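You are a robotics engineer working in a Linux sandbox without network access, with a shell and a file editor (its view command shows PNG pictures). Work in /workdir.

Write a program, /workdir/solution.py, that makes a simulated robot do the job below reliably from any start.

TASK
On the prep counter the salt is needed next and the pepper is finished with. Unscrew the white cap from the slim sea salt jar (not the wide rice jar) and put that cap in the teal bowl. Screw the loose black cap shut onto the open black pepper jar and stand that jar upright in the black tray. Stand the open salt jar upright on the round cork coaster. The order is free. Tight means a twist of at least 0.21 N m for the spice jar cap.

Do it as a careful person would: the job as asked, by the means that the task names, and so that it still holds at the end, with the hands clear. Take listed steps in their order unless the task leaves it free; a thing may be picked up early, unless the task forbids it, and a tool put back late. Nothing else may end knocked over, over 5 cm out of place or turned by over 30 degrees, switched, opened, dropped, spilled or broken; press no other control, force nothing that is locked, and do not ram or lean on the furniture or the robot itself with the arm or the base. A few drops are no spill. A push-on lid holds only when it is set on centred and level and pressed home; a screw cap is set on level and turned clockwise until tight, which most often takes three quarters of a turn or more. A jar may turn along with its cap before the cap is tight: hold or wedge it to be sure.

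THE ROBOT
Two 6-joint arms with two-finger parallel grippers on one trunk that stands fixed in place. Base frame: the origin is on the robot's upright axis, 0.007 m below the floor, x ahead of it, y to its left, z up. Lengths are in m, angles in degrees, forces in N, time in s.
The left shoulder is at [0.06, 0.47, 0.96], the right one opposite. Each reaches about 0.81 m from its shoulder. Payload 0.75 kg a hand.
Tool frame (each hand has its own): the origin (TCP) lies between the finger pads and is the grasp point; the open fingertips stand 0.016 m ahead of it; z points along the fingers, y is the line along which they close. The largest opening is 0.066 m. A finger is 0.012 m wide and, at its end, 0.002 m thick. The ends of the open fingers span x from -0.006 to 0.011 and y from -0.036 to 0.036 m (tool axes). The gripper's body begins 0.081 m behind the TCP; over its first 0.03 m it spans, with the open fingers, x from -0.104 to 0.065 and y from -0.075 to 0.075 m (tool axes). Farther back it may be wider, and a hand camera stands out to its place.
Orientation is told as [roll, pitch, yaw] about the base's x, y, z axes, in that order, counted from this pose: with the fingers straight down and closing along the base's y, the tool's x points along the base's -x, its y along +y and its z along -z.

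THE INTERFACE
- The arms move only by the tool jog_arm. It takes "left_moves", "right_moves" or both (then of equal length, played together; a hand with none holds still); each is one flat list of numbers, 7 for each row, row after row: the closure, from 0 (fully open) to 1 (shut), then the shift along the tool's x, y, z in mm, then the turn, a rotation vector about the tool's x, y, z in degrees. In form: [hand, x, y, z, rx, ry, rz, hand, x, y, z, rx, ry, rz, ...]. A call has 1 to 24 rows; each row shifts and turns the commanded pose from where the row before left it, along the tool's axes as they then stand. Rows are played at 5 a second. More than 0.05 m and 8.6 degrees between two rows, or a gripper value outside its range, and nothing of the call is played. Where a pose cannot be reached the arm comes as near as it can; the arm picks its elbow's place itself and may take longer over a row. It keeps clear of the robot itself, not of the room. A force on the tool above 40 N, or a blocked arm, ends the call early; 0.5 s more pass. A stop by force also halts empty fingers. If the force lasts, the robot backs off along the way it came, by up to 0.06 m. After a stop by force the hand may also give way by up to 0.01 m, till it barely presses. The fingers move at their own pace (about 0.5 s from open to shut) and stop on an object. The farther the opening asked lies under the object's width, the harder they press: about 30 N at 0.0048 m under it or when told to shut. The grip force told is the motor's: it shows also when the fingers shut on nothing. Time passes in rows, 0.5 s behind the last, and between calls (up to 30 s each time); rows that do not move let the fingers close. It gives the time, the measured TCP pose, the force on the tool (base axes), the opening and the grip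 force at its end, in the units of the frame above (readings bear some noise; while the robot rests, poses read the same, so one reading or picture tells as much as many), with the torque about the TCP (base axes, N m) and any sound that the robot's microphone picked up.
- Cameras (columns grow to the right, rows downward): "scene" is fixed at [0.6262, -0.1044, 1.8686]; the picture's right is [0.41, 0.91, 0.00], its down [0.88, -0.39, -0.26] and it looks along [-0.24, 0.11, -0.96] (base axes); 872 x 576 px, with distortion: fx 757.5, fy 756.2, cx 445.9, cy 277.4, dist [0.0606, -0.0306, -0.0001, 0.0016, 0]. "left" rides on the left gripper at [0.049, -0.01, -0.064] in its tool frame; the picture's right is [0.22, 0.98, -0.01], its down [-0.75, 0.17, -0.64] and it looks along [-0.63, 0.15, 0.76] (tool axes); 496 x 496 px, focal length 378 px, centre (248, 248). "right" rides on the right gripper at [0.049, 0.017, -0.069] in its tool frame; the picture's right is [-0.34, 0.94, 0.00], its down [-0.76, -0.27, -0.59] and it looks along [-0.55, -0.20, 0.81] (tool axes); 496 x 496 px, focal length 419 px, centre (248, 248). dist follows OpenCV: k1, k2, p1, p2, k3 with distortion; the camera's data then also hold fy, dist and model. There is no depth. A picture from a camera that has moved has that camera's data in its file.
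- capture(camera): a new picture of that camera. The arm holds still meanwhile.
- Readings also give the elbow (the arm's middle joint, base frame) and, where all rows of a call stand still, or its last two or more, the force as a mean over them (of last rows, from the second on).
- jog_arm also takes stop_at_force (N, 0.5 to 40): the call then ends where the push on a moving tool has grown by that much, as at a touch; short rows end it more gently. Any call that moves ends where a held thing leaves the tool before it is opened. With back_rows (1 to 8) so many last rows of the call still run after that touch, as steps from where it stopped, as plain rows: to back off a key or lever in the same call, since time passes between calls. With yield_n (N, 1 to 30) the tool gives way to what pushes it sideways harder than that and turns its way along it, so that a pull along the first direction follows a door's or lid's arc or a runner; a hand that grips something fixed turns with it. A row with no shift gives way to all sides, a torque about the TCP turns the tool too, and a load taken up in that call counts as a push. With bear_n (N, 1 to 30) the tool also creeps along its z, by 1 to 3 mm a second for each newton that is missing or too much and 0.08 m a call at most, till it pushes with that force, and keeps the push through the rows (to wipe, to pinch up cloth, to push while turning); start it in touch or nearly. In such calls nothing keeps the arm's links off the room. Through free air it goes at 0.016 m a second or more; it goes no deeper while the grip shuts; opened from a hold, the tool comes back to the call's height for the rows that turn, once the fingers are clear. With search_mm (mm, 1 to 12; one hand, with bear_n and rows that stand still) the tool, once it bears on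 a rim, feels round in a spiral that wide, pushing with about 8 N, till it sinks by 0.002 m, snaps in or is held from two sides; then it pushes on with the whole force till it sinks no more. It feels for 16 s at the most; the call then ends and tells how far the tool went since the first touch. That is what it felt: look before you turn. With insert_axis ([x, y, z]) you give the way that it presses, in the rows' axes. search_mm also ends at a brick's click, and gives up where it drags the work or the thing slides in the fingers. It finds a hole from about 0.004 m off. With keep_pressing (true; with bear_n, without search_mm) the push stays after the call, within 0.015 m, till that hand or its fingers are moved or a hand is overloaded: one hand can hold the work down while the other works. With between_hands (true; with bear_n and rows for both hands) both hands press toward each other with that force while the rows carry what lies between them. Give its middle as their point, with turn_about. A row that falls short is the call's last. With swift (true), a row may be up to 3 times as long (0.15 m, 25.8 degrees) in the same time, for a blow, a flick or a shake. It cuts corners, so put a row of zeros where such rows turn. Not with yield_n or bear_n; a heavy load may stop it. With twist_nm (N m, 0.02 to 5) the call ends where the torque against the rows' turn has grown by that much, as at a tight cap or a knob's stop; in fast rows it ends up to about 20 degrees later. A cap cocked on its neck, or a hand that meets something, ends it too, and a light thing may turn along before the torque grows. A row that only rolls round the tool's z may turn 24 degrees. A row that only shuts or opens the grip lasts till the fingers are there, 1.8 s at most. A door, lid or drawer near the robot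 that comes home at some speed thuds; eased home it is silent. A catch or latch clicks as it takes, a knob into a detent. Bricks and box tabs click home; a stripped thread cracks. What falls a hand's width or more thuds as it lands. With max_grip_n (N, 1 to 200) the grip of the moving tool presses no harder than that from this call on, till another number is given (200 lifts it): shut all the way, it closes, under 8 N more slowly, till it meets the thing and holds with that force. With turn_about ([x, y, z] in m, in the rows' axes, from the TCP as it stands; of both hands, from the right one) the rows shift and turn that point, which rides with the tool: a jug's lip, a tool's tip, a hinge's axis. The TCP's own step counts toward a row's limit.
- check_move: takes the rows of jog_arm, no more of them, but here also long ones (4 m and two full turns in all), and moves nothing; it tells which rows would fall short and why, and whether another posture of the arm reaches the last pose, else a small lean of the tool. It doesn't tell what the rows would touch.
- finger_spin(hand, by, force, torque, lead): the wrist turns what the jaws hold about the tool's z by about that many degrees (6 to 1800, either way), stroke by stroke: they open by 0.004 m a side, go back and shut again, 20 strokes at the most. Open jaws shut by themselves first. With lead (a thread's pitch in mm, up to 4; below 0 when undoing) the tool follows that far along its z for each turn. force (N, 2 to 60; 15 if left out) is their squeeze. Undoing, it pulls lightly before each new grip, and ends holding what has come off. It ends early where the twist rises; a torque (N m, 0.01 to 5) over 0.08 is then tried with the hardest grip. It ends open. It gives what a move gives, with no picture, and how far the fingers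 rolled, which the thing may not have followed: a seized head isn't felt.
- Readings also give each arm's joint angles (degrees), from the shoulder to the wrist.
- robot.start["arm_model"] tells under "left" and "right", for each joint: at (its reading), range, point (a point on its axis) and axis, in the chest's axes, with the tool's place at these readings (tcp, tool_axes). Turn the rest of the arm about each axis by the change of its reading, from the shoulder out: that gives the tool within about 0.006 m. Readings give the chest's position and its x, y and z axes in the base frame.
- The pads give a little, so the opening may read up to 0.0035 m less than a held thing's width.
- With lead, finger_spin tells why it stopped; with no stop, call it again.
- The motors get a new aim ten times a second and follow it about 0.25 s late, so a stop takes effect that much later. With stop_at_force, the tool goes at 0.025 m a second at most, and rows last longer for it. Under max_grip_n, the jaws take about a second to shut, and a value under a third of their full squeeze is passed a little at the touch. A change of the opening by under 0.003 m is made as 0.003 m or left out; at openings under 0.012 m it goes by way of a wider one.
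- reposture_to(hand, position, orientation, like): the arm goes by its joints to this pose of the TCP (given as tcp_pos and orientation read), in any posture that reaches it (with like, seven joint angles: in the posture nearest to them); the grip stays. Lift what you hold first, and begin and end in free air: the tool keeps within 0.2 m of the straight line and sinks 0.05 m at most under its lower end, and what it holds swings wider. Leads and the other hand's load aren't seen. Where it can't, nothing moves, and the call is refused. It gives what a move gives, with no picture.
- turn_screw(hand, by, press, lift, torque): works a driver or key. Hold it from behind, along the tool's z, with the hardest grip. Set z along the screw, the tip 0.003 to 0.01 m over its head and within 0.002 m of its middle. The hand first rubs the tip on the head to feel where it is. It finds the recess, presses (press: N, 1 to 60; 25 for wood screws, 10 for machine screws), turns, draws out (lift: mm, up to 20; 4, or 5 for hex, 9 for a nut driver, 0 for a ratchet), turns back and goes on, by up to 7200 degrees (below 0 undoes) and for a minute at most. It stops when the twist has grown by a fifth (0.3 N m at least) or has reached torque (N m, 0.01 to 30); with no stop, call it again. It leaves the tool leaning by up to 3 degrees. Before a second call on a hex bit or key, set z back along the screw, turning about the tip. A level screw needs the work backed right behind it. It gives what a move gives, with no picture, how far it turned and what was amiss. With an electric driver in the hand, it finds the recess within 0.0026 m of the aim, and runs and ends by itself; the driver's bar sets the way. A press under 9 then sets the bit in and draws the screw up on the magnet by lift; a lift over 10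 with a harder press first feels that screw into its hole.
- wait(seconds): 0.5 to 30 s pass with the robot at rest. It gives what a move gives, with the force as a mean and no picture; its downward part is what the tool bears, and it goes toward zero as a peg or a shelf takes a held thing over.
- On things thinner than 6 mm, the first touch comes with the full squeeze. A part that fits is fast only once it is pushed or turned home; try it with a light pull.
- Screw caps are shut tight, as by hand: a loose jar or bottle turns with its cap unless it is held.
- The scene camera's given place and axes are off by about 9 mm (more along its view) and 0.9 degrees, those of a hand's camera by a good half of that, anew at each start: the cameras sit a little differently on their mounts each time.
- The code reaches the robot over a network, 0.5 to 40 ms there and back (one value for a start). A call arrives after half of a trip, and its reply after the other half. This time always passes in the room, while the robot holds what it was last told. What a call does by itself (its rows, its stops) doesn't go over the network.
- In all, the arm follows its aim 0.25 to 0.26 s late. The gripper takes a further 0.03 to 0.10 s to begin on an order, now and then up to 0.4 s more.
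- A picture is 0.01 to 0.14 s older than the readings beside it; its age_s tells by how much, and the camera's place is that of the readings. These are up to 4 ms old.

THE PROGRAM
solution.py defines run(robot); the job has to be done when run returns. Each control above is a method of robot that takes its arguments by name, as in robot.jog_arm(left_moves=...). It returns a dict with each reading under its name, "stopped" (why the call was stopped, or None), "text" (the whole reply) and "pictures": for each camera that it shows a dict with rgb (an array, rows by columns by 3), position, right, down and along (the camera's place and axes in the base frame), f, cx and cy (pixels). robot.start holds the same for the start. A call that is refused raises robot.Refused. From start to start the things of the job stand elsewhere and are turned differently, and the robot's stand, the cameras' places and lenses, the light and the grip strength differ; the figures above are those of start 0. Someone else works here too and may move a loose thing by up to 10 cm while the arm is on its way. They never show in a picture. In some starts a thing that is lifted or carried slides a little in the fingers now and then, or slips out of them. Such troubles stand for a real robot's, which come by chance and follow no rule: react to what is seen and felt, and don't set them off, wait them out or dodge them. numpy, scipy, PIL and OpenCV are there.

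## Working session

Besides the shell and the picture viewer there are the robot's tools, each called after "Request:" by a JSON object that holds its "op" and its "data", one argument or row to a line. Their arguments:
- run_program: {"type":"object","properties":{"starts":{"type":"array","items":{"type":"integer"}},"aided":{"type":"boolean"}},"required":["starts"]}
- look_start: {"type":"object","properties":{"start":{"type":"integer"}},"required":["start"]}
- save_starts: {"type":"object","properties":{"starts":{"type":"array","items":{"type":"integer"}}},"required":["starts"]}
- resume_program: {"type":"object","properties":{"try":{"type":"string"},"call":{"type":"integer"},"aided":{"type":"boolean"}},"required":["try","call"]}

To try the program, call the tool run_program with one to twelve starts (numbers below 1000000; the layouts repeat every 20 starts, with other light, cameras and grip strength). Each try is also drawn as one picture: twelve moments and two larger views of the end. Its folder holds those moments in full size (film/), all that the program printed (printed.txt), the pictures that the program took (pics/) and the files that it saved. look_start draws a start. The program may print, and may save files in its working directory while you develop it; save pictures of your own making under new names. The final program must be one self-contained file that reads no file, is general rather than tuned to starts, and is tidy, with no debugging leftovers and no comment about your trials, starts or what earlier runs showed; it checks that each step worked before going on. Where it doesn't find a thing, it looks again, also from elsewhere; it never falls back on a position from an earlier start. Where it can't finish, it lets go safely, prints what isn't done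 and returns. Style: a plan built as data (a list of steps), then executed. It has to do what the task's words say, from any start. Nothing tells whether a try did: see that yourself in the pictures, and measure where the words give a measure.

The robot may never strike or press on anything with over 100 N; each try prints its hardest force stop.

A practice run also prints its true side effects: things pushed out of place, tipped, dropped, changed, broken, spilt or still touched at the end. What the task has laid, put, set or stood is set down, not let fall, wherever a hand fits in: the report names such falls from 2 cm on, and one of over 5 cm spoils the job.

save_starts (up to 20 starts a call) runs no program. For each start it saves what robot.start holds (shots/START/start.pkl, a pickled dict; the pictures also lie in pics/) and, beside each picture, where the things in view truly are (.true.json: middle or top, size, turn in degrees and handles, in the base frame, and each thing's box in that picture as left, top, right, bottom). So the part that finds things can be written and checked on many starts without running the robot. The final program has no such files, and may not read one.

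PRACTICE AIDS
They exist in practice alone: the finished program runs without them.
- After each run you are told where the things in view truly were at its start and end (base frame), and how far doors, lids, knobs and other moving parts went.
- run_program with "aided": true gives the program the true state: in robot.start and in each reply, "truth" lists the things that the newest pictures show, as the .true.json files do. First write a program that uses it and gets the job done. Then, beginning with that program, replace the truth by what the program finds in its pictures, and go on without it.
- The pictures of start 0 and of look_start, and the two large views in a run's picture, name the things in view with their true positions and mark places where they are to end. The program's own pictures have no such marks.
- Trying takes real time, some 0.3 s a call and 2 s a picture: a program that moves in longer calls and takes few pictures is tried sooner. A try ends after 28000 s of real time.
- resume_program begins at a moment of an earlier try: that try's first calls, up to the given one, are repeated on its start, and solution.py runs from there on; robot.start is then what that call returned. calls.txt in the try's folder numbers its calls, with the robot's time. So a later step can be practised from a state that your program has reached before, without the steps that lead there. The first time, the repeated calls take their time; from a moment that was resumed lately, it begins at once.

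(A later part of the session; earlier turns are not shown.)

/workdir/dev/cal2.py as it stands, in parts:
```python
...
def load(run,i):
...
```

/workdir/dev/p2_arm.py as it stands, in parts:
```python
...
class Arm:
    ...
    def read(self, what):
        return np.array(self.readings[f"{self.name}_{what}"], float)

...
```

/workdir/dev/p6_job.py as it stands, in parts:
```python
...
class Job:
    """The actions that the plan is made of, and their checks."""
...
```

Request:
{"op": "run_program", "data": {
  "starts": [20,21,23,24,25,26,27,28,29,30],
  "aided": true
}}

```text
start 20: the program ran to its end; ended at 698 s after 604 calls; force stops 0; side effects: none; picture: runs/026_start20/film.png
truly, at the start (base frame, m): spice jar middle [0.51, 0.131, 0.953], turned 100.0 degrees; spice jar cap middle [0.51, 0.131, 0.995], turned 100.0 degrees; bowl middle [0.676, 0.196, 0.934], turned -68.0 degrees; spice jar middle [0.482, -0.186, 0.958], turned -142.0 degrees; takeout tray middle [0.473, 0.259, 0.922], turned 117.0 degrees; coaster middle [0.54, -0.043, 0.91], turned -91.0 degrees; spice jar cap middle [0.416, -0.029, 0.916], turned -142.0 degrees; spice jar cap middle [0.653, 0.095, 1.004], turned -83.0 degrees; spice jar middle [0.653, 0.095, 0.958], turned -83.0 degrees; rice jar lid middle [0.693, 0.009, 1.012], turned -83.0 degrees
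truly, at the end (base frame, m): spice jar middle [0.541, -0.043, 0.96], turned 93.0 degrees; spice jar cap middle [0.683, 0.189, 0.922], turned 101.0 degrees; bowl middle [0.676, 0.196, 0.934], turned -68.0 degrees; spice jar middle [0.478, 0.254, 0.962], turned -108.0 degrees; takeout tray middle [0.473, 0.259, 0.922], turned 117.0 degrees; coaster middle [0.54, -0.043, 0.91], turned -91.0 degrees; spice jar cap middle [0.478, 0.254, 1.008], turned 58.0 degrees; drinking glass middle [0.664, 0.508, 0.959], turned -87.0 degrees; lime half middle [0.618, 0.648, 0.932], turned -77.0 degrees; dough ball middle [0.659, 0.39, 0.928], turned -83.0 degrees; side plate middle [0.661, 0.368, 0.918], turned -83.0 degrees; dough ball middle [0.664, 0.345, 0.928], turned -83.0 degrees; kitchen timer minute button middle [0.694, -0.472, 0.928], slid to -0.0 (shut 0.0, open 0.003); kitchen timer second button middle [0.697, -0.499, 0.928], slid to -0.0 (shut 0.0, open 0.003)
truly, parts that move: kitchen timer minute button slides from 0 (shut) to 3 (open) mm: -0 at the start, -0 to -0 on the way, -0 at the end; kitchen timer second button slides from 0 (shut) to 3 (open) mm: -0 at the start, -0 to -0 on the way, -0 at the end

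start 21: the program ran to its end; ended at 698 s after 591 calls; force stops 1, the hardest at 40 N; side effects: spice jar cap was let fall 2 cm into its place; picture: runs/026_start21/film.png
truly, at the start (base frame, m): spice jar middle [0.446, -0.05, 0.952], turned -87.0 degrees; spice jar cap middle [0.446, -0.05, 0.994], turned -87.0 degrees; bowl middle [0.619, 0.029, 0.932], turned -98.0 degrees; spice jar middle [0.527, -0.38, 0.957], turned 174.0 degrees; takeout tray middle [0.483, 0.176, 0.92], turned 122.0 degrees; coaster middle [0.457, -0.146, 0.908], turned 102.0 degrees; spice jar cap middle [0.336, -0.186, 0.914], turned -95.0 degrees; lentil jar lid middle [0.627, -0.268, 1.01], turned -110.0 degrees; rice jar lid middle [0.625, -0.162, 1.01], turned -96.0 degrees; lentil jar middle [0.627, -0.268, 0.96], turned -110.0 degrees; spice jar cap middle [0.604, -0.07, 1.003], turned -96.0 degrees; rice jar middle [0.625, -0.162, 0.96], turned -96.0 degrees; banana piece middle [0.609, -0.382, 0.918], turned -92.0 degrees; banana piece middle [0.607, -0.43, 0.918], turned -72.0 degrees; spice jar middle [0.604, -0.07, 0.957], turned -96.0 degrees; berry tray middle [0.631, -0.407, 0.918], turned -92.0 degrees
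truly, at the end (base frame, m): spice jar middle [0.459, -0.141, 0.958], turned -93.0 degrees; spice jar cap middle [0.626, 0.024, 0.92], turned -77.0 degrees; bowl middle [0.619, 0.029, 0.932], turned -98.0 degrees; spice jar middle [0.482, 0.177, 0.961], turned -121.0 degrees; takeout tray middle [0.483, 0.176, 0.92], turned 122.0 degrees; coaster middle [0.457, -0.146, 0.908], turned 102.0 degrees; kitchen timer minute button middle [0.523, -0.632, 0.926], slid to -0.0 (shut 0.0, open 0.003); kitchen timer second button middle [0.52, -0.659, 0.926], slid to -0.0 (shut 0.0, open 0.003); spice jar cap middle [0.482, 0.177, 1.007], turned 93.0 degrees; kitchen timer start button middle [0.518, -0.686, 0.926], slid to -0.0 (shut 0.0, open 0.003); kitchen timer middle [0.536, -0.661, 0.914], turned -96.0 degrees; banana piece middle [0.607, -0.43, 0.918], turned -72.0 degrees; banana piece middle [0.609, -0.382, 0.918], turned -92.0 degrees; lentil jar lid middle [0.627, -0.268, 1.01], turned -110.0 degrees; berry tray middle [0.631, -0.407, 0.918], turned -92.0 degrees; mango piece middle [0.653, -0.432, 0.919], turned -32.0 degrees
truly, parts that move: kitchen timer minute button slides from 0 (shut) to 3 (open) mm: -0 at the start, -0 to -0 on the way, -0 at the end; kitchen timer second button slides from 0 (shut) to 3 (open) mm: -0 at the start, -0 to -0 on the way, -0 at the end; kitchen timer start button slides from 0 (shut) to 3 (open) mm: -0 at the start, -0 to -0 on the way, -0 at the end; probe thermometer button slides from 0 (shut) to 3 (open) mm: -0 at the start, -0 to -0 on the way, -0 at the end

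start 23: the program ran to its end; ended at 679 s after 596 calls; force stops 0; side effects: none; picture: runs/026_start23/film.png
truly, at the start (base frame, m): spice jar middle [0.5, 0.087, 0.949], turned -168.0 degrees; spice jar cap middle [0.5, 0.087, 0.991], turned -168.0 degrees; bowl middle [0.633, 0.174, 0.93], turned -95.0 degrees; spice jar middle [0.38, -0.192, 0.954], turned -7.0 degrees; takeout tray middle [0.453, 0.334, 0.918], turned 44.0 degrees; coaster middle [0.495, -0.101, 0.906], turned -27.0 degrees; spice jar cap middle [0.337, -0.065, 0.912], turned -73.0 degrees; spice jar cap middle [0.613, 0.065, 1.0], turned -92.0 degrees; spice jar middle [0.613, 0.065, 0.954], turned -92.0 degrees; lentil jar lid middle [0.636, -0.131, 1.008], turned -92.0 degrees; rice jar lid middle [0.64, -0.026, 1.008], turned -92.0 degrees; lentil jar middle [0.636, -0.131, 0.958], turned -92.0 degrees; rice jar middle [0.64, -0.026, 0.958], turned -92.0 degrees; banana piece middle [0.575, -0.28, 0.916], turned -114.0 degrees; spice jar cap middle [0.693, 0.057, 1.0], turned -82.0 degrees; banana piece middle [0.608, -0.246, 0.916], turned -134.0 degrees
truly, at the end (base frame, m): spice jar middle [0.495, -0.101, 0.956], turned -174.0 degrees; spice jar cap middle [0.645, 0.167, 0.918], turned -161.0 degrees; bowl middle [0.633, 0.174, 0.93], turned -95.0 degrees; spice jar middle [0.453, 0.331, 0.958], turned 38.0 degrees; takeout tray middle [0.453, 0.334, 0.918], turned 44.0 degrees; coaster middle [0.495, -0.101, 0.906], turned -27.0 degrees; spice jar cap middle [0.453, 0.331, 1.004], turned 124.0 degrees; kitchen timer minute button middle [0.567, -0.501, 0.924], slid to -0.0 (shut 0.0, open 0.003); kitchen timer second button middle [0.566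, -0.528, 0.924], slid to -0.0 (shut 0.0, open 0.003); kitchen timer start button middle [0.565, -0.555, 0.924], slid to -0.0 (shut 0.0, open 0.003); kitchen timer middle [0.582, -0.529, 0.912], turned -92.0 degrees; drinking glass middle [0.625, 0.462, 0.956], turned -61.0 degrees; banana piece middle [0.575, -0.281, 0.916], turned -113.0 degrees; mango piece middle [0.609, -0.312, 0.916], turned -73.0 degrees; lime half middle [0.634, 0.617, 0.926], turned -92.0 degrees; berry tray middle [0.609, -0.279, 0.915], turned -133.0 degrees
truly, parts that move: kitchen timer minute button slides from 0 (shut) to 3 (open) mm: -0 at the start, -0 to -0 on the way, -0 at the end; kitchen timer second button slides from 0 (shut) to 3 (open) mm: -0 at the start, -0 to -0 on the way, -0 at the end; kitchen timer start button slides from 0 (shut) to 3 (open) mm: -0 at the start, -0 to -0 on the way, -0 at the end; probe thermometer button slides from 0 (shut) to 3 (open) mm: -0 at the start, -0 to -0 on the way, -0 at the end

start 24: the program ran to its end; ended at 691 s after 584 calls; force stops 0; side effects: spice jar cap was let fall 2 cm into its place; picture: runs/026_start24/film.png
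truly, at the start (base frame, m): spice jar middle [0.336, -0.035, 0.955], turned 163.0 degrees; spice jar cap middle [0.336, -0.035, 0.997], turned 163.0 degrees; bowl middle [0.631, 0.061, 0.936], turned -16.0 degrees; spice jar middle [0.447, -0.26, 0.96], turned 5.0 degrees; takeout tray middle [0.381, 0.112, 0.924], turned 18.0 degrees; coaster middle [0.471, -0.158, 0.912], turned -72.0 degrees; spice jar cap middle [0.384, -0.227, 0.918], turned -85.0 degrees; lentil jar lid middle [0.577, -0.231, 1.014], turned -97.0 degrees; rice jar lid middle [0.606, -0.126, 1.014], turned -92.0 degrees; lentil jar middle [0.577, -0.231, 0.964], turned -97.0 degrees; spice jar cap middle [0.579, -0.035, 1.006], turned -92.0 degrees; rice jar middle [0.606, -0.126, 0.964], turned -92.0 degrees; spice jar middle [0.579, -0.035, 0.96], turned -92.0 degrees; banana piece middle [0.536, -0.373, 0.922], turned -64.0 degrees; lime half middle [0.6, 0.514, 0.933], turned -92.0 degrees; drinking glass middle [0.608, 0.371, 0.957], turned -64.0 degrees
truly, at the end (base frame, m): spice jar middle [0.476, -0.156, 0.962], turned 146.0 degrees; spice jar cap middle [0.636, 0.059, 0.924], turned 174.0 degrees; bowl middle [0.631, 0.061, 0.936], turned -16.0 degrees; spice jar middle [0.384, 0.119, 0.964], turned 38.0 degrees; takeout tray middle [0.381, 0.112, 0.924], turned 18.0 degrees; coaster middle [0.472, -0.158, 0.912], turned -72.0 degrees; banana piece middle [0.536, -0.373, 0.922], turned -64.0 degrees; banana piece middle [0.557, -0.417, 0.922], turned -44.0 degrees; kitchen timer minute button middle [0.533, -0.602, 0.93], slid to -0.0 (shut 0.0, open 0.003); kitchen timer second button middle [0.531, -0.629, 0.93], slid to -0.0 (shut 0.0, open 0.003); berry tray middle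 [0.567, -0.385, 0.921], turned -64.0 degrees; kitchen timer start button middle [0.53, -0.656, 0.93], slid to -0.0 (shut 0.0, open 0.003); lime half middle [0.6, 0.514, 0.933], turned -92.0 degrees; kitchen timer middle [0.547, -0.629, 0.918], turned -92.0 degrees; mango piece middle [0.577, -0.353, 0.922], turned -24.0 degrees; mango piece middle [0.598, -0.397, 0.922], turned -4.0 degrees
truly, parts that move: kitchen timer minute button slides from 0 (shut) to 3 (open) mm: -0 at the start, -0 to -0 on the way, -0 at the end; kitchen timer second button slides from 0 (shut) to 3 (open) mm: -0 at the start, -0 to -0 on the way, -0 at the end; kitchen timer start button slides from 0 (shut) to 3 (open) mm: -0 at the start, -0 to -0 on the way, -0 at the end

start 25: the program ran to its end; ended at 704 s after 620 calls; force stops 0; side effects: none; picture: runs/026_start25/film.png
truly, at the start (base frame, m): spice jar middle [0.398, 0.071, 0.947], turned 93.0 degrees; spice jar cap middle [0.398, 0.071, 0.989], turned 93.0 degrees; bowl middle [0.615, 0.172, 0.927], turned -92.0 degrees; spice jar middle [0.518, -0.22, 0.952], turned 10.0 degrees; takeout tray middle [0.395, 0.193, 0.915], turned 148.0 degrees; coaster middle [0.516, -0.053, 0.904], turned 28.0 degrees; spice jar cap middle [0.389, -0.06, 0.909], turned -51.0 degrees; spice jar cap middle [0.615, 0.059, 0.998], turned -84.0 degrees; spice jar middle [0.615, 0.059, 0.952], turned -84.0 degrees; lentil jar lid middle [0.634, -0.143, 1.005], turned -79.0 degrees; rice jar lid middle [0.654, -0.028, 1.005], turned -84.0 degrees; lentil jar middle [0.634, -0.143, 0.955], turned -79.0 degrees; rice jar middle [0.654, -0.028, 0.955], turned -84.0 degrees; spice jar cap middle [0.695,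 0.062, 0.998], turned -74.0 degrees
truly, at the end (base frame, m): spice jar middle [0.518, -0.05, 0.953], turned 80.0 degrees; spice jar cap middle [0.623, 0.166, 0.915], turned 109.0 degrees; bowl middle [0.615, 0.172, 0.927], turned -92.0 degrees; spice jar middle [0.397, 0.193, 0.956], turned 48.0 degrees; takeout tray middle [0.395, 0.193, 0.915], turned 148.0 degrees; coaster middle [0.516, -0.053, 0.904], turned 28.0 degrees; spice jar cap middle [0.397, 0.193, 1.002], turned 127.0 degrees; dough ball middle [0.627, 0.353, 0.921], turned -84.0 degrees; kitchen timer minute button middle [0.646, -0.509, 0.921], slid to -0.0 (shut 0.0, open 0.003); kitchen timer second button middle [0.649, -0.536, 0.921], slid to -0.0 (shut 0.0, open 0.003); kitchen timer start button middle [0.652, -0.563, 0.921], slid to -0.0 (shut 0.0, open 0.003); side plate middle [0.629, 0.331, 0.911], turned -84.0 degrees; dough ball middle [0.631, 0.31, 0.921], turned -84.0 degrees; kitchen timer middle [0.665, -0.534, 0.909], turned -84.0 degrees
truly, parts that move: kitchen timer minute button slides from 0 (shut) to 3 (open) mm: -0 at the start, -0 to -0 on the way, -0 at the end; kitchen timer second button slides from 0 (shut) to 3 (open) mm: -0 at the start, -0 to -0 on the way, -0 at the end; kitchen timer start button slides from 0 (shut) to 3 (open) mm: -0 at the start, -0 to -0 on the way, -0 at the end

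start 26: the program ran to its end; ended at 835 s after 722 calls; force stops 0; side effects: none; picture: runs/026_start26/film.png
truly, at the start (base frame, m): spice jar middle [0.502, 0.08, 0.944], turned -97.0 degrees; spice jar cap middle [0.502, 0.08, 0.986], turned -97.0 degrees; bowl middle [0.659, 0.102, 0.925], turned -75.0 degrees; spice jar middle [0.538, -0.293, 0.949], turned 170.0 degrees; takeout tray middle [0.36, 0.121, 0.912], turned -2.0 degrees; coaster middle [0.548, -0.129, 0.901], turned 75.0 degrees; spice jar cap middle [0.378, -0.139, 0.906], turned -83.0 degrees; orange half middle [0.563, 0.622, 0.927], turned -74.0 degrees; lime half middle [0.582, 0.54, 0.922], turned -74.0 degrees; spice jar cap middle [0.628, -0.012, 0.995], turned -88.0 degrees; chopping board middle [0.617, 0.58, 0.903], turned -74.0 degrees; spice jar middle [0.628, -0.012, 0.949], turned -88.0 degrees; orange half middle [0.641, 0.64, 0.927], turned -74.0 degrees; lentil jar lid middle [0.665, -0.206, 1.002], turned -88.0 degrees; measuring jug middle [0.647, 0.809, 0.97], turned 112.0 degrees; grapefruit half middle [0.662, 0.549, 0.931], turned -74.0 degrees
truly, at the end (base frame, m): spice jar middle [0.549, -0.127, 0.951], turned -142.0 degrees; spice jar cap middle [0.668, 0.099, 0.912], turned -102.0 degrees; bowl middle [0.659, 0.102, 0.925], turned -75.0 degrees; spice jar middle [0.388, -0.147, 0.949], turned -172.0 degrees; takeout tray middle [0.36, 0.121, 0.912], turned -2.0 degrees; coaster middle [0.548, -0.129, 0.901], turned 75.0 degrees; spice jar cap middle [0.388, -0.147, 0.995], turned 44.0 degrees; kitchen timer minute button middle [0.624, -0.581, 0.918], slid to -0.0 (shut 0.0, open 0.003); kitchen timer second button middle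 [0.625, -0.608, 0.918], slid to -0.0 (shut 0.0, open 0.003); kitchen timer start button middle [0.626, -0.635, 0.918], slid to -0.0 (shut 0.0, open 0.003); banana piece middle [0.656, -0.373, 0.91], turned -55.0 degrees; kitchen timer middle [0.641, -0.607, 0.906], turned -88.0 degrees; banana piece middle [0.644, -0.327, 0.91], turned -75.0 degrees
truly, parts that move: kitchen timer minute button slides from 0 (shut) to 3 (open) mm: -0 at the start, -0 to -0 on the way, -0 at the end; kitchen timer second button slides from 0 (shut) to 3 (open) mm: -0 at the start, -0 to -0 on the way, -0 at the end; probe thermometer button slides from 0 (shut) to 3 (open) mm: -0 at the start, -0 to -0 on the way, -0 at the end; kitchen timer start button slides from 0 (shut) to 3 (open) mm: -0 at the start, -0 to -0 on the way, -0 at the end

start 27: the program ran to its end; ended at 647 s after 568 calls; force stops 0; side effects: none; picture: runs/026_start27/film.png
truly, at the start (base frame, m): spice jar middle [0.506, 0.087, 0.943], turned -162.0 degrees; spice jar cap middle [0.506, 0.087, 0.985], turned -162.0 degrees; bowl middle [0.665, 0.251, 0.923], turned -80.0 degrees; spice jar middle [0.425, -0.136, 0.948], turned -37.0 degrees; takeout tray middle [0.388, 0.278, 0.912], turned -62.0 degrees; coaster middle [0.559, -0.09, 0.9], turned -168.0 degrees; spice jar cap middle [0.409, 0.003, 0.906], turned -65.0 degrees; spice jar cap middle [0.632, 0.148, 0.994], turned -83.0 degrees; lentil jar lid middle [0.685, -0.042, 1.002], turned -83.0 degrees; spice jar middle [0.632, 0.148, 0.948], turned -83.0 degrees; rice jar lid middle [0.673, 0.062, 1.002], turned -83.0 degrees; lentil jar middle [0.685, -0.042, 0.952], turned -83.0 degrees
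truly, at the end (base frame, m): spice jar middle [0.564, -0.089, 0.95], turned 178.0 degrees; spice jar cap middle [0.676, 0.246, 0.912], turned -147.0 degrees; bowl middle [0.665, 0.251, 0.923], turned -80.0 degrees; spice jar middle [0.388, 0.275, 0.952], turned -17.0 degrees; takeout tray middle [0.388, 0.278, 0.912], turned -62.0 degrees; coaster middle [0.558, -0.09, 0.9], turned -168.0 degrees; spice jar cap middle [0.388, 0.275, 0.998], turned 93.0 degrees; drinking glass middle [0.555, 0.55, 0.951], turned -73.0 degrees; dough ball middle [0.657, 0.445, 0.918], turned -92.0 degrees; dough ball middle [0.655, 0.402, 0.918], turned -92.0 degrees; side plate middle [0.656, 0.423, 0.908], turned -92.0 degrees; kitchen timer minute button middle [0.674, -0.419, 0.918], slid to -0.0 (shut 0.0, open 0.003); kitchen timer second button middle [0.677, -0.445, 0.918], slid to -0.0 (shut 0.0, open 0.003); kitchen timer start button middle [0.68, -0.472, 0.918], slid to -0.0 (shut 0.0, open 0.003)
truly, parts that move: kitchen timer start button slides from 0 (shut) to 3 (open) mm: -0 at the start, -0 to -0 on the way, -0 at the end; kitchen timer minute button slides from 0 (shut) to 3 (open) mm: -0 at the start, -0 to -0 on the way, -0 at the end; kitchen timer second button slides from 0 (shut) to 3 (open) mm: -0 at the start, -0 to -0 on the way, -0 at the end

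start 28: the program ran to its end; ended at 711 s after 634 calls; force stops 3, the hardest at 40 N; side effects: none; picture: runs/026_start28/film.png
truly, at the start (base frame, m): spice jar middle [0.386, -0.041, 0.951], turned -81.0 degrees; spice jar cap middle [0.386, -0.041, 0.993], turned -81.0 degrees; bowl middle [0.626, 0.137, 0.931], turned -176.0 degrees; spice jar middle [0.5, -0.231, 0.956], turned -168.0 degrees; takeout tray middle [0.431, 0.133, 0.919], turned 70.0 degrees; coaster middle [0.522, -0.075, 0.908], turned 81.0 degrees; spice jar cap middle [0.36, -0.175, 0.913], turned -115.0 degrees; lentil jar lid middle [0.627, -0.171, 1.009], turned -64.0 degrees; spice jar cap middle [0.601, 0.032, 1.002], turned -84.0 degrees; lentil jar middle [0.627, -0.171, 0.959], turned -64.0 degrees; spice jar middle [0.601, 0.032, 0.956], turned -84.0 degrees; rice jar lid middle [0.648, -0.055, 1.009], turned -79.0 degrees; banana piece middle [0.642, -0.291, 0.918], turned -56.0 degrees; rice jar middle [0.648, -0.055, 0.959], turned -79.0 degrees; spice jar cap middle [0.681, 0.036, 1.002], turned -74.0 degrees; mango piece middle [0.68, -0.265, 0.918], turned -16.0 degrees
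truly, at the end (base frame, m): spice jar middle [0.527, -0.07, 0.957], turned -99.0 degrees; spice jar cap middle [0.642, 0.128, 0.922], turned -72.0 degrees; bowl middle [0.626, 0.137, 0.932], turned -176.0 degrees; spice jar middle [0.432, 0.132, 0.96], turned -128.0 degrees; takeout tray middle [0.431, 0.133, 0.919], turned 70.0 degrees; coaster middle [0.522, -0.075, 0.908], turned 81.0 degrees; drinking glass middle [0.585, 0.443, 0.956], turned -84.0 degrees; spice jar cap middle [0.432, 0.132, 1.006], turned 36.0 degrees; chopping board middle [0.58, 0.613, 0.91], turned -84.0 degrees; kitchen timer minute button middle [0.641, -0.535, 0.925], slid to -0.0 (shut 0.0, open 0.003); kitchen timer second button middle [0.644, -0.562, 0.925], slid to -0.0 (shut 0.0, open 0.003); kitchen timer start button middle [0.647, -0.589, 0.925], slid to -0.0 (shut 0.0, open 0.003); kitchen timer middle [0.659, -0.56, 0.913], turned -84.0 degrees; side plate middle [0.64, 0.311, 0.916], turned -100.0 degrees; banana piece middle [0.642, -0.291, 0.918], turned -56.0 degrees
truly, parts that move: kitchen timer minute button slides from 0 (shut) to 3 (open) mm: -0 at the start, -0 to -0 on the way, -0 at the end; kitchen timer second button slides from 0 (shut) to 3 (open) mm: -0 at the start, -0 to -0 on the way, -0 at the end; kitchen timer start button slides from 0 (shut) to 3 (open) mm: -0 at the start, -0 to -0 on the way, -0 at the end

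start 29: the program ran to its end; ended at 687 s after 582 calls; force stops 0; side effects: none; picture: runs/026_start29/film.png
truly, at the start (base frame, m): spice jar middle [0.486, 0.058, 0.938], turned 101.0 degrees; spice jar cap middle [0.486, 0.058, 0.98], turned 101.0 degrees; bowl middle [0.582, 0.126, 0.917], turned -81.0 degrees; spice jar middle [0.376, -0.293, 0.943], turned 121.0 degrees; takeout tray middle [0.354, 0.159, 0.906], turned -158.0 degrees; coaster middle [0.471, -0.193, 0.895], turned 69.0 degrees; spice jar cap middle [0.339, -0.064, 0.9], turned -73.0 degrees; spice jar cap middle [0.561, 0.03, 0.989], turned -90.0 degrees; lentil jar lid middle [0.592, -0.165, 0.996], turned -90.0 degrees; spice jar middle [0.561, 0.03, 0.943], turned -90.0 degrees; rice jar lid middle [0.591, -0.06, 0.996], turned -90.0 degrees; lentil jar middle [0.592, -0.165, 0.946], turned -90.0 degrees; banana piece middle [0.589, -0.266, 0.904], turned -90.0 degrees; rice jar middle [0.591, -0.06, 0.946], turned -90.0 degrees; spice jar cap middle [0.641, 0.025, 0.989], turned -80.0 degrees; banana piece middle [0.589, -0.314, 0.904], turned -70.0 degrees
truly, at the end (base frame, m): spice jar middle [0.473, -0.191, 0.944], turned 50.0 degrees; spice jar cap middle [0.593, 0.12, 0.906], turned 99.0 degrees; bowl middle [0.582, 0.126, 0.917], turned -81.0 degrees; spice jar middle [0.354, 0.16, 0.947], turned 158.0 degrees; takeout tray middle [0.354, 0.159, 0.906], turned -158.0 degrees; coaster middle [0.471, -0.193, 0.895], turned 69.0 degrees; kitchen timer minute button middle [0.539, -0.538, 0.912], slid to -0.0 (shut 0.0, open 0.003); kitchen timer second button middle [0.539, -0.565, 0.912], slid to -0.0 (shut 0.0, open 0.003); spice jar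 cap middle [0.354, 0.16, 0.993], turned 62.0 degrees; kitchen timer start button middle [0.539, -0.592, 0.912], slid to -0.0 (shut 0.0, open 0.003); lime half middle [0.558, 0.578, 0.915], turned -90.0 degrees; kitchen timer middle [0.555, -0.565, 0.9], turned -90.0 degrees; drinking glass middle [0.605, 0.441, 0.938], turned -72.0 degrees; orange half middle [0.563, 0.675, 0.922], turned -90.0 degrees; banana piece middle [0.589, -0.314, 0.904], turned -70.0 degrees; chopping board middle [0.604, 0.61, 0.897], turned -90.0 degrees
truly, parts that move: probe thermometer button slides from 0 (shut) to 3 (open) mm: -0 at the start, -0 to -0 on the way, -0 at the end; kitchen timer minute button slides from 0 (shut) to 3 (open) mm: -0 at the start, -0 to -0 on the way, -0 at the end; kitchen timer second button slides from 0 (shut) to 3 (open) mm: -0 at the start, -0 to -0 on the way, -0 at the end; kitchen timer start button slides from 0 (shut) to 3 (open) mm: -0 at the start, -0 to -0 on the way, -0 at the end

start 30: the program ran to its end; ended at 979 s after 848 calls; force stops 6, the hardest at 40 N; side effects: none; picture: runs/026_start30/film.png
truly, at the start (base frame, m): spice jar middle [0.39, 0.108, 0.946], turned 176.0 degrees; spice jar cap middle [0.39, 0.108, 0.988], turned 176.0 degrees; bowl middle [0.6, 0.184, 0.926], turned -87.0 degrees; spice jar middle [0.464, -0.258, 0.951], turned 68.0 degrees; takeout tray middle [0.365, 0.242, 0.915], turned 77.0 degrees; coaster middle [0.47, 0.013, 0.903], turned 81.0 degrees; spice jar cap middle [0.397, -0.101, 0.909], turned -88.0 degrees; spice jar cap middle [0.581, 0.078, 0.997], turned -94.0 degrees; rice jar lid middle [0.605, -0.014, 1.005], turned -94.0 degrees; spice jar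 middle [0.581, 0.078, 0.951], turned -94.0 degrees; lentil jar lid middle [0.625, -0.116, 1.005], turned -123.0 degrees; rice jar middle [0.605, -0.014, 0.955], turned -94.0 degrees; banana piece middle [0.578, -0.217, 0.913], turned -99.0 degrees; lentil jar middle [0.625, -0.116, 0.955], turned -123.0 degrees; banana piece middle [0.57, -0.264, 0.913], turned -79.0 degrees; berry tray middle [0.597, -0.244, 0.912], turned -99.0 degrees
truly, at the end (base frame, m): spice jar middle [0.473, 0.016, 0.953], turned 163.0 degrees; spice jar cap middle [0.614, 0.175, 0.917], turned -180.0 degrees; bowl middle [0.6, 0.184, 0.926], turned -87.0 degrees; spice jar middle [0.369, 0.24, 0.955], turned 114.0 degrees; takeout tray middle [0.365, 0.242, 0.915], turned 77.0 degrees; coaster middle [0.47, 0.013, 0.903], turned 81.0 degrees; spice jar cap middle [0.369, 0.24, 1.001], turned 92.0 degrees; kitchen timer minute button middle [0.52, -0.487, 0.921], slid to -0.0 (shut 0.0, open 0.003); kitchen timer second button middle [0.519, -0.514, 0.921], slid to -0.0 (shut 0.0, open 0.003); kitchen timer start button middle [0.517, -0.541, 0.921], slid to -0.0 (shut 0.0, open 0.003); kitchen timer middle [0.535, -0.515, 0.909], turned -94.0 degrees; drinking glass middle [0.637, 0.485, 0.951], turned -94.0 degrees; spoon middle [0.618, -0.436, 0.904], turned -86.0 degrees; banana piece middle [0.57, -0.264, 0.913], turned -79.0 degrees; dough ball middle [0.639, 0.367, 0.921], turned -94.0 degrees; lime half middle [0.619, 0.625, 0.924], turned -94.0 degrees
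truly, parts that move: kitchen timer minute button slides from 0 (shut) to 3 (open) mm: -0 at the start, -0 to -0 on the way, -0 at the end; kitchen timer second button slides from 0 (shut) to 3 (open) mm: -0 at the start, -0 to -0 on the way, -0 at the end; kitchen timer start button slides from 0 (shut) to 3 (open) mm: -0 at the start, -0 to -0 on the way, -0 at the end
```

```bash
cd /workdir; cat > dev/sum.sh <<'EOF'
#!/bin/bash
for d in "$@"; do echo "== $d $(( $(stat -c %Y $d/printed.txt) - $(stat -c %Y $d/solution.py) )) s, from $(stat -c %y $d/solution.py | cut -c12-16)"; grep -e '^Could' -e '^Not done' -e '^The job' -e Error -e '!! [0-9]* [a-z_]* [^N]' $d/printed.txt | cut -c1-170; done
EOF
chmod +x dev/sum.sh; dev/sum.sh runs/026_*; grep -h '!!' runs/026_*/printed.txt | sed 's/.*\[.\(.*\).\]$/\1/' | cut -c1-60 | sed 's/[0-9.-]\+/N/g' | sort | uniq -c | sort -rn | head -30
```

```text
== runs/026_start20 1867 s, from 22:31
Could not stand the pepper jar in the tray: the shut pepper jar is not where it was.
The job is done.
== runs/026_start21 1834 s, from 22:32
  !! 223 jog_arm stopped in row 3 (left hand): the force on the tool passed its limit at 40 N (the readings are from after the stop); the commanded pose is now the measur
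Could not put the white cap in the bowl: the left arm fell short: stopped in row 3 (left hand): the force on the tool passed its limit at 40 N (the readings are from afte
The job is done.
== runs/026_start23 1704 s, from 22:31
Could not stand the open salt jar on the coaster: the left arm fell short: refused (row 1 steps farther than a row can; nothing moved).
The job is done.
== runs/026_start24 1818 s, from 22:34
Could not stand the pepper jar in the tray: the shut pepper jar is not where it was.
The job is done.
== runs/026_start25 1844 s, from 22:32
The job is done.
== runs/026_start26 2283 s, from 22:32
Could not stand the pepper jar in the tray: the shut pepper jar is not where it was.
Could not stand the pepper jar in the tray: the shut pepper jar is not where it was.
Could not stand the pepper jar in the tray: the shut pepper jar is not where it was.
Could not stand the pepper jar in the tray: the shut pepper jar is not where it was.
Could not stand the pepper jar in the tray: the shut pepper jar is not where it was.
Could not stand the pepper jar in the tray: the shut pepper jar is not where it was.
Could not stand the pepper jar in the tray: the shut pepper jar is not where it was.
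Could not stand the pepper jar in the tray: the shut pepper jar is not where it was.
Not done: stand the pepper jar in the tray.
== runs/026_start27 1626 s, from 22:34
The job is done.
== runs/026_start28 1905 s, from 22:32
Could not unscrew the white cap from the salt jar: the salt jar is not where it was.
  !! 246 jog_arm stopped in row 3 (left hand): the force on the tool passed its limit at 40 N (the readings are from after the stop); the commanded pose is now the measur
Could not put the white cap in the bowl: the left arm fell short: stopped in row 3 (left hand): the force on the tool passed its limit at 40 N (the readings are from afte
  !! 247 jog_arm stopped in row 5 (left hand): the force on the tool passed its limit at 40 N (the readings are from after the stop); the commanded pose is now the measur
Could not stand the open salt jar on the coaster: the left arm fell short: stopped in row 5 (left hand): the force on the tool passed its limit at 40 N (the readings are 
  !! 248 jog_arm stopped in row 4 (left hand): the force on the tool passed its limit at 40 N (the readings are from after the stop); the commanded pose is now the measur
Could not stand the open salt jar on the coaster: the left arm fell short: stopped in row 4 (left hand): the force on the tool passed its limit at 40 N (the readings are 
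The job is done.
== runs/026_start29 1819 s, from 22:31
The job is done.
== runs/026_start30 2834 s, from 22:31
  !! 391 jog_arm stopped in row 2 (left hand): the force on the tool passed its limit at 40 N (the readings are from after the stop); the commanded pose is now the measur
Could not set the black cap on the pepper jar: the left arm fell short: stopped in row 2 (left hand): the force on the tool passed its limit at 40 N (the readings are fro
  !! 440 jog_arm stopped in row 2 (left hand): the force on the tool passed its limit at 40 N (the readings are from after the stop); the commanded pose is now the measur
Could not set the black cap on the pepper jar: the left arm fell short: stopped in row 2 (left hand): the force on the tool passed its limit at 40 N (the readings are fro
  !! 488 jog_arm stopped in row 2 (left hand): the force on the tool passed its limit at 40 N (the readings are from after the stop); the commanded pose is now the measur
Could not set the black cap on the pepper jar: the left arm fell short: stopped in row 2 (left hand): the force on the tool passed its limit at 40 N (the readings are fro
  !! 538 jog_arm stopped in row 2 (left hand): the force on the tool passed its limit at 40 N (the readings are from after the stop); the commanded pose is now the measur
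Could not set the black cap on the pepper jar: the left arm fell short: stopped in row 2 (left hand): the force on the tool passed its limit at 40 N (the readings are fro
Could not screw the black cap tight: there is no shut pepper jar.
Could not stand the pepper jar in the tray: there is no shut pepper jar.
  !! 587 jog_arm stopped in row 2 (left hand): the force on the tool passed its limit at 40 N (the readings are from after the stop); the commanded pose is now the measur
Could not set the black cap on the pepper jar: the left arm fell short: stopped in row 2 (left hand): the force on the tool passed its limit at 40 N (the readings are fro
  !! 636 jog_arm stopped in row 2 (left hand): the force on the tool passed its limit at 40 N (the readings are from after the stop); the commanded pose is now the measur
Could not set the black cap on the pepper jar: the left arm fell short: stopped in row 2 (left hand): the force on the tool passed its limit at 40 N (the readings are fro
The job is done.
    100 N, N]
     50 taken
     33 stops so far: N, the hardest at N N
      9 stops so far: N, the hardest at N N', 'stopped in row N (le
      2 left hand out of reach, approached as far as the arm can: ro
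      1 right hand out of reach, approached as far as the arm can: r
```

```bash
cd /workdir; cat > dev/ctx.sh <<'EOF'
#!/bin/bash
# ctx.sh run pattern before after [max]
grep -v -e '-> roll' -e '-> set_op' -e "taken" -e "!! [0-9]* [a-z_]* None \['stops" /workdir/runs/$1/printed.txt | grep -m ${5:-1} -B$3 -A$4 -e "$2" | sed 's/  */ /g' | cut -c1-${W:-200}
EOF
chmod +x dev/ctx.sh; dev/ctx.sh 026_start30 '!! 391' 14 22; echo; dev/ctx.sh 026_start21 '!! 223' 14 24; grep -h 'out of reach' runs/026*/printed.txt | cut -c1-300
```

```text
 descend left 1.8 1.8 [ 0.9 -0.9 4.6] -2.5 [-4.1 8.8 20. ]
 descend left 1.8 2.1 [ 1. -1. 4.8] -2.7 [-3. 7.3 20.4]
 descend left 1.9 2.2 [ 1. -1.1 5.1] -2.9 [-4. 9. 21.1]
 descend left 2.0 2.5 [ 1.2 -1.1 5.5] -3.1 [-3.6 8. 21.1]
 descend left 2.2 2.9 [ 1.2 -1.1 6.2] -3.5 [-2. 6.2 22.4]
 descend left 2.5 2.9 [ 1.2 -1.2 6.6] -3.7 [-4.1 10.3 23.7]
 descend left 2.7 3.1 [ 1.4 -1.5 7.1] -4.0 [-4.5 12.9 25.6]
 descend left 2.8 3.0 [ 1.3 -1.4 7.3] -4.2 [-4.6 14. 27.5]
 descend left 2.9 4.2 [ 1.2 -2.1 8.6] -5.1 [-4.4 16.5 28.7]
 descend left 3.4 3.7 [ 1.3 -1.9 8.8] -5.2 [-6.7 19.8 31.2]
 descend left 3.5 4.3 [ 1.1 -2.6 9.6] -5.8 [-3.1 11.1 30.4]
 descend left 3.8 4.6 [ 1. -2.5 10.4] -6.2 [-2.4 7.9 32.3]
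 descend left 4.1 4.5 [ 0.9 -2.5 10.7] -6.5 [-3.9 12.2 34.1]
 descend left 4.3 5.8 [ 0.7 -2.6 12.2] -7.4 [-3.9 12.9 35.5]
 !! 391 jog_arm stopped in row 2 (left hand): the force on the tool passed its limit at 40 N (the readings are from after the stop); the commanded pose is now the measured one ['stops so far: 1, the h
Could not set the black cap on the pepper jar: the left arm fell short: stopped in row 2 (left hand): the force on the tool passed its limit at 40 N (the readings are from after the stop); the command
#391 t447 .recover 
 #391 t447 .clear_hands 
 #391 t447 left.glide P([ 361.9 -164. 1083.2] 4/0/20)
 err [ 0.2 -0.9 -10.2] [0.5 0.3 0. ] F [ 0.4 0.8 -7.7] T [-0.07 -0.21 0.32] w 66.10000000000001 
 #392 t451 left.glide P([ 361.9 -164. 1083.2] 4/0/20)
 err [-1.2 0. 1. ] [ 0.5 -0. -0.3] F [-1. 0. -8.9] T [-0.07 -0.19 0.32] w 66.10000000000001 
 #393 t452 left.swing P([ 300. 469.9 1150. ] 90/0/0)
 err [ 3.7 0.3 -4.7] [ 0. 1. -0.1] F [ 8.7 -0.7 5. ] T [ 0.08 -0.39 -0.02] w 66.10000000000001 
 view 28 scene
 survey black cap [ 332. -286.] s0.97 e[0.7 1. ]; pepper jar [ 364. -164.] s0.99 e[1.8 0.7]; coaster [471. 15.] s0.93 e[0.5 1.8]; bowl [600. 185.] s0.99 e[0.1 1.1]; tray [366. 243.] s0.96 e[1.1 1.3]; 
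#396 t456 .clear_hands pepper jar black cap
 view 29 scene
 survey black cap [ 332. -286.] s0.99 e[0.5 1. ]; pepper jar [ 364. -165.] s0.99 e[1.8 0.5]; coaster [470. 15.] s0.92 e[0.3 1.9]; bowl [600. 185.] s1.00 e[0.2 0.9]; tray [366. 243.] s0.95 e[1.1 1.2]; 
#397 t456 .work_spot 
 -> work_spot [pepper jar@[ 363.8 -164.5 898.2]s0.99 O(0.10 left P([ 360.9 -161.7 944.1] 12/0/20))]
#397 t456 .relay black cap [ 0.332 -0.286 0.898]
#397 t456 .steady pepper jar@[ 363.8 -164.5 898.2]s0.99 O(0.10 left P([ 360.9 -161.7 944.1] 12/0/20))
 #397 t456 .relay pepper jar [ 0.364 -0.165 0.898]
 #397 t456 .hover left pepper jar P([ 360.9 -161.7 944.1] 12/0/20) 0.066
 #397 t456 left.swing P([ 360.9 -161.7 1083.2] 12/0/20)
 err [ 1.1 0.7 -12.6] [ 1.2 0.5 -0. ] F [-4.7 20.2 -0.6] T [-0.06 -0.03 -0.36] w 66.10000000000001 

 descend left 1.6 1.6 [-0.4 -0. 11.9] -0.3 [-0.2 -1. 3.5]
 descend left 1.6 1.3 [ 0.1 -0.3 11.7] -0.5 [ 0.9 -0.7 4.6]
 descend left 1.6 -2.4 [-0.4 -0.1 7.6] 0.0 [-13. 11.8 -0.4]
 descend left 1.6 1.6 [-0.4 -0.1 7.6] -0.3 [-12.2 8.8 0.4]
 descend left 1.6 -1.0 [-0.3 0.1 5. ] -0.1 [-17.7 12.9 -0.9]
 descend left 1.6 2.1 [ 0.1 -0.2 5.5] -0.5 [-8.8 6.2 2.5]
 descend left 1.6 -3.0 [ 1. -0.2 1. ] 0.2 [-11.9 10.2 -0.1]
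 descend left 1.6 0.2 [ 1. -0.3 -0.4] -0.3 [12.3 -9.1 7.4]
 -> descend False
 err [ 1. -0.3 0. ] [ 0.1 -0.4 -0.1] F [12.3 -9.1 7.4] T [ 0.3 0.36 -0.03] w 37.5 
#221 t265 left.set_opening 0.046
 err [ 0.7 -1. 0.3] [-0.2 -0.2 -0.1] F [-14. 11. -2.1] T [-0.2 -0.4 0.01] w 46.5 
#222 t266 .clear_hands 
 #222 t266 left.glide P([ 611.1 37.2 1089.9] 34/0/0)
 !! 223 jog_arm stopped in row 3 (left hand): the force on the tool passed its limit at 40 N (the readings are from after the stop); the commanded pose is now the measured one ['stops so far: 1, the h
Could not put the white cap in the bowl: the left arm fell short: stopped in row 3 (left hand): the force on the tool passed its limit at 40 N (the readings are from after the stop); the commanded pos
#223 t267 .clear_hands open salt jar coaster
 #223 t267 left.glide P([ 611.6 36.7 1089.9] 33/0/0)
 err [ -0.1 -2.3 -13.1] [ 0.6 0.9 -0.2] F [ 2.2 -2.5 -5. ] T [0.37 0.33 0.04] w 46.5 
 #224 t271 left.glide P([ 611.6 36.7 1089.9] 33/0/0)
 err [-0.2 -1.1 -0.3] [ 0. -0.2 -0. ] F [-2.9 1.8 -7.8] T [0.07 0.23 0.01] w 46.5 
 #225 t272 left.swing P([ 300. 470. 1150.] 90/0/0)
 err [ 5.1 -0.7 -4.8] [-0. 1. -0.2] F [13. 0.1 8.7] T [ 0. -0.52 -0.09] w 46.5 
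 #227 t275 right.set_opening 0.066
 err [ 1.4 0. -0.1] [-0.1 -0.5 0.4] F [-1.1 -1.1 -0.6] T [ 0.1 -0.34 -0.23] w 66.0 
 #228 t276 right.glide P([ 357.4 103.3 1089.9] 12/0/-20)
 err [-0.5 -1. 3.8] [0.5 0.4 0.3] F [-0.3 2.9 -8.8] T [-0.03 -0.2 -0.38] w 66.0 
 #229 t280 right.swing P([ 300. -470. 1150.] 90/0/0)
 err [ 5.6 1. -5.9] [0.1 1.2 0.5] F [12.4 0.8 6.9] T [ 0.1 -0.42 0.07] w 66.0 
 view 14 scene
 survey black cap [ 335. -184.] s0.98 e[-0.6 1.8]; pepper jar [ 527. -370.] s0.80 e[-0. 10.3]; coaster [ 457. -142.] s0.98 e[0.1 3.9]; bowl [619. 31.] s0.98 e[0. 1.9]; tray [481. 181.] s0.89 e[-1.5 5.
#232 t285 .relay open salt jar [0.361 0.105 0.905]
#232 t285 .pick_up open salt jar O(0.69 right P([360.8 105. 960.7] 45/0/-20))
 #232 t285 .hover right open salt jar P([360.8 105. 960.7] 45/0/-20) 0.066
 #232 t285 right.swing P([ 360.8 105. 1089.9] 29/0/-20)
 err [ 0.6 -2.7 -10.9] [-1.2 0.8 -0.5] F [ -6.3 -15.9 -2.7] T [-0.34 0.22 -0.31] w 66.0 
 #234 t289 right.set_opening 0.066
 err [ 0.6 -2.7 -10.9] [-1.2 0.8 -0.5] F [ -5.9 -16. -3.8] T [-0.32 0.2 -0.37] w 66.0 
 view 15 scene
  !! 292 jog_arm None ["left hand out of reach, approached as far as the arm can: row 1 (row 1: the arm can't take that pose from this posture; short by 0.0 m and 3.0 degrees)"]
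  !! 317 jog_arm None ["left hand out of reach, approached as far as the arm can: row 1 (row 1: the arm can't take that pose from this posture; short by 0.0 m and 3.0 degrees)"]
  !! 579 jog_arm None ["right hand out of reach, approached as far as the arm can: row 1 (row 1: the arm can't take that pose from this posture; short by 0.0 m and 3.0 degrees)"]
```

```bash
cd /workdir && dev/ctx.sh 026_start30 '!! 391' 48 0 | head -28; cat dev/hands.py; python - <<'EOF'
import pickle,numpy as np
exec(open('dev/lib.py').read())
for i in list(range(20,31))+[2,11]:
    class rb: start=pickle.load(open(f'shots/{i}/start.pkl','rb'))
    j=Job(rb); print(i,[(a.mount[0]*1000).round() for a in j.arms],[a.mount[1][:,2] for a in j.arms])
EOF
```

```text
 #345 t402 left.swing P([ 361. -161.6 1083.2] 12/0/20)
 err [ 0.4 0.3 -12.1] [1.2 0.6 0.1] F [-3.7 8.3 1.8] T [0. 0.11 0.18] w 46.5 
 #347 t407 left.set_opening 0.066
 err [ 0.4 0.3 -12.4] [1.2 0.7 0.1] F [-4.3 14.9 -0.2] T [-0.06 -0.08 -0.38] w 66.10000000000001 
 view 27 scene
 survey black cap [ 332. -286.] s1.00 e[0.6 1. ]; pepper jar [ 364. -164.] s1.00 e[1.9 0.5]; coaster [470. 15.] s0.84 e[0.2 1.9]; bowl [600. 184.] s1.00 e[0.1 0.5]; tray [366. 243.] s1.00 e[1. 0.9]; o
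 #349 t408 left.descend P([ 361. -161.6 944.1] 12/0/20) 0
 descend left 20.0 8.0 [ 0.8 -0.5 114.7] -0.5 [ 0.5 -4. 5.7]
 descend left 20.0 -0.6 [ 0.2 0. 94.1] -0.0 [ 2.3 -3. 5.2]
 descend left 20.0 -0.6 [ 0.3 -0.8 73.5] 0.2 [ 2.9 -3.4 4.6]
 descend left 20.0 0.7 [-0.8 -0.7 54.2] -0.4 [ 0.5 -3.2 4.9]
 descend left 20.0 -1.5 [ 0.1 -1.1 32.7] 0.3 [ 0. -0.6 4.1]
 descend left 13.1 0.9 [-0.6 0.3 20.5] 0.1 [ 1.7 -4. 4.5]
 descend left 8.2 0.9 [-0.7 1. 13.2] 0.1 [ 1.3 -3.3 4.9]
 descend left 5.3 -0.9 [-0.6 0.7 7. ] 0.1 [ 2. -3.6 4.9]
 descend left 2.8 -0.6 [-0.7 0.6 3.6] 0.1 [ 2.1 -3.6 3.9]
 descend left 1.6 -0.6 [-1. 0.4 1.4] 0.2 [ 1.6 -1.7 4.9]
 descend left 1.6 1.3 [-1. 0.4 1.1] -0.1 [ 1.8 -6.5 6.1]
 descend left 1.6 1.7 [-1. 0.3 1.3] -0.2 [ 0.3 -3.6 5.3]
 descend left 1.6 1.8 [-0.9 0.2 1.5] -0.4 [ 1.5 -9.2 7. ]
 descend left 1.6 1.6 [-0.9 0.1 1.5] -0.4 [-4. 4. 8.5]
 descend left 1.6 1.6 [-0.9 -0.1 1.5] -0.4 [-5.2 8.5 9.3]
 descend left 1.6 2.0 [-0.5 -0.3 1.9] -0.6 [-2.7 2.9 9.7]
 descend left 1.6 1.7 [-0.4 -0.5 2.1] -0.7 [-6. 12.1 11.6]
 descend left 1.6 1.6 [-0.3 -0.4 2.1] -0.7 [-6.2 13.1 12.7]
 descend left 1.6 1.8 [-0.3 -0.6 2.3] -0.9 [-3.5 3. 12.7]
 descend left 1.6 1.8 [-0.2 -0.7 2.5] -1.0 [-3.7 5.2 15.6]
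 descend left 1.6 1.9 [-0.1 -0.9 2.8] -1.2 [-4.1 7. 14.7]
exec(open('dev/lib.py').read())
L=pickle.load(open(sys.argv[1]+'/log.pkl','rb')); a=sys.argv[2]; ims=[]
for i in [int(k) for k in sys.argv[3:]] or range(len(L)):
    e=L[i]; v=logview(e); v.clear[:]=1; p,A=e['frames'][a]; w=e['widths'][a]
    one=FINGER_EDGES+[0,w/2,0]; E=np.r_[one,one*[1,-1,1]]; P=np.concatenate([E[:,0]*t+E[:,1]*(1-t) for t in np.linspace(0,1,5)])
    ims.append(crop(v,p-.1*A[:,2],.36,270,[(p+P@A.T,(0,255,0)),(p+BRACKET@A.T,(255,255,0))]))
sheet(ims,4)
20 [array([ 45.,   7., -63.]), array([ 43., -14., -63.])] [array([-0.54, -0.18,  0.82]), array([-0.58,  0.23,  0.78])]
21 [array([ 45.,   8., -65.]), array([ 54., -17., -66.])] [array([-0.59, -0.22,  0.78]), array([-0.54,  0.15,  0.83])]
22 [array([ 53.,   8., -67.]), array([ 49., -10., -63.])] [array([-0.55, -0.11,  0.83]), array([-0.57,  0.18,  0.8 ])]
23 [array([ 47.,  14., -68.]), array([ 53., -19., -67.])] [array([-0.52, -0.18,  0.83]), array([-0.53,  0.15,  0.83])]
24 [array([ 52.,  16., -69.]), array([ 48., -18., -65.])] [array([-0.64, -0.1 ,  0.77]), array([-0.59,  0.21,  0.78])]
25 [array([ 51.,  16., -65.]), array([ 46.,  -9., -64.])] [array([-0.62, -0.17,  0.77]), array([-0.55,  0.19,  0.81])]
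26 [array([ 46.,   8., -63.]), array([ 54., -11., -64.])] [array([-0.58, -0.13,  0.81]), array([-0.52,  0.11,  0.85])]
27 [array([ 51.,   9., -64.]), array([ 51., -22., -64.])] [array([-0.59, -0.19,  0.79]), array([-0.54,  0.09,  0.84])]
28 [array([ 52.,  14., -66.]), array([ 47., -12., -64.])] [array([-0.53, -0.13,  0.84]), array([-0.55,  0.14,  0.82])]
29 [array([ 47.,  15., -66.]), array([ 53., -18., -68.])] [array([-0.57, -0.09,  0.82]), array([-0.6 ,  0.22,  0.77])]
30 [array([ 48.,  15., -66.]), array([ 38., -17., -57.])] [array([-0.63, -0.19,  0.75]), array([-0.52,  0.13,  0.84])]
2 [array([ 46.,  14., -67.]), array([ 56., -12., -67.])] [array([-0.56, -0.16,  0.81]), array([-0.57,  0.19,  0.8 ])]
11 [array([ 44.,  16., -63.]), array([ 51.,  -9., -64.])] [array([-0.6 , -0.11,  0.79]), array([-0.58,  0.2 ,  0.79])]
```

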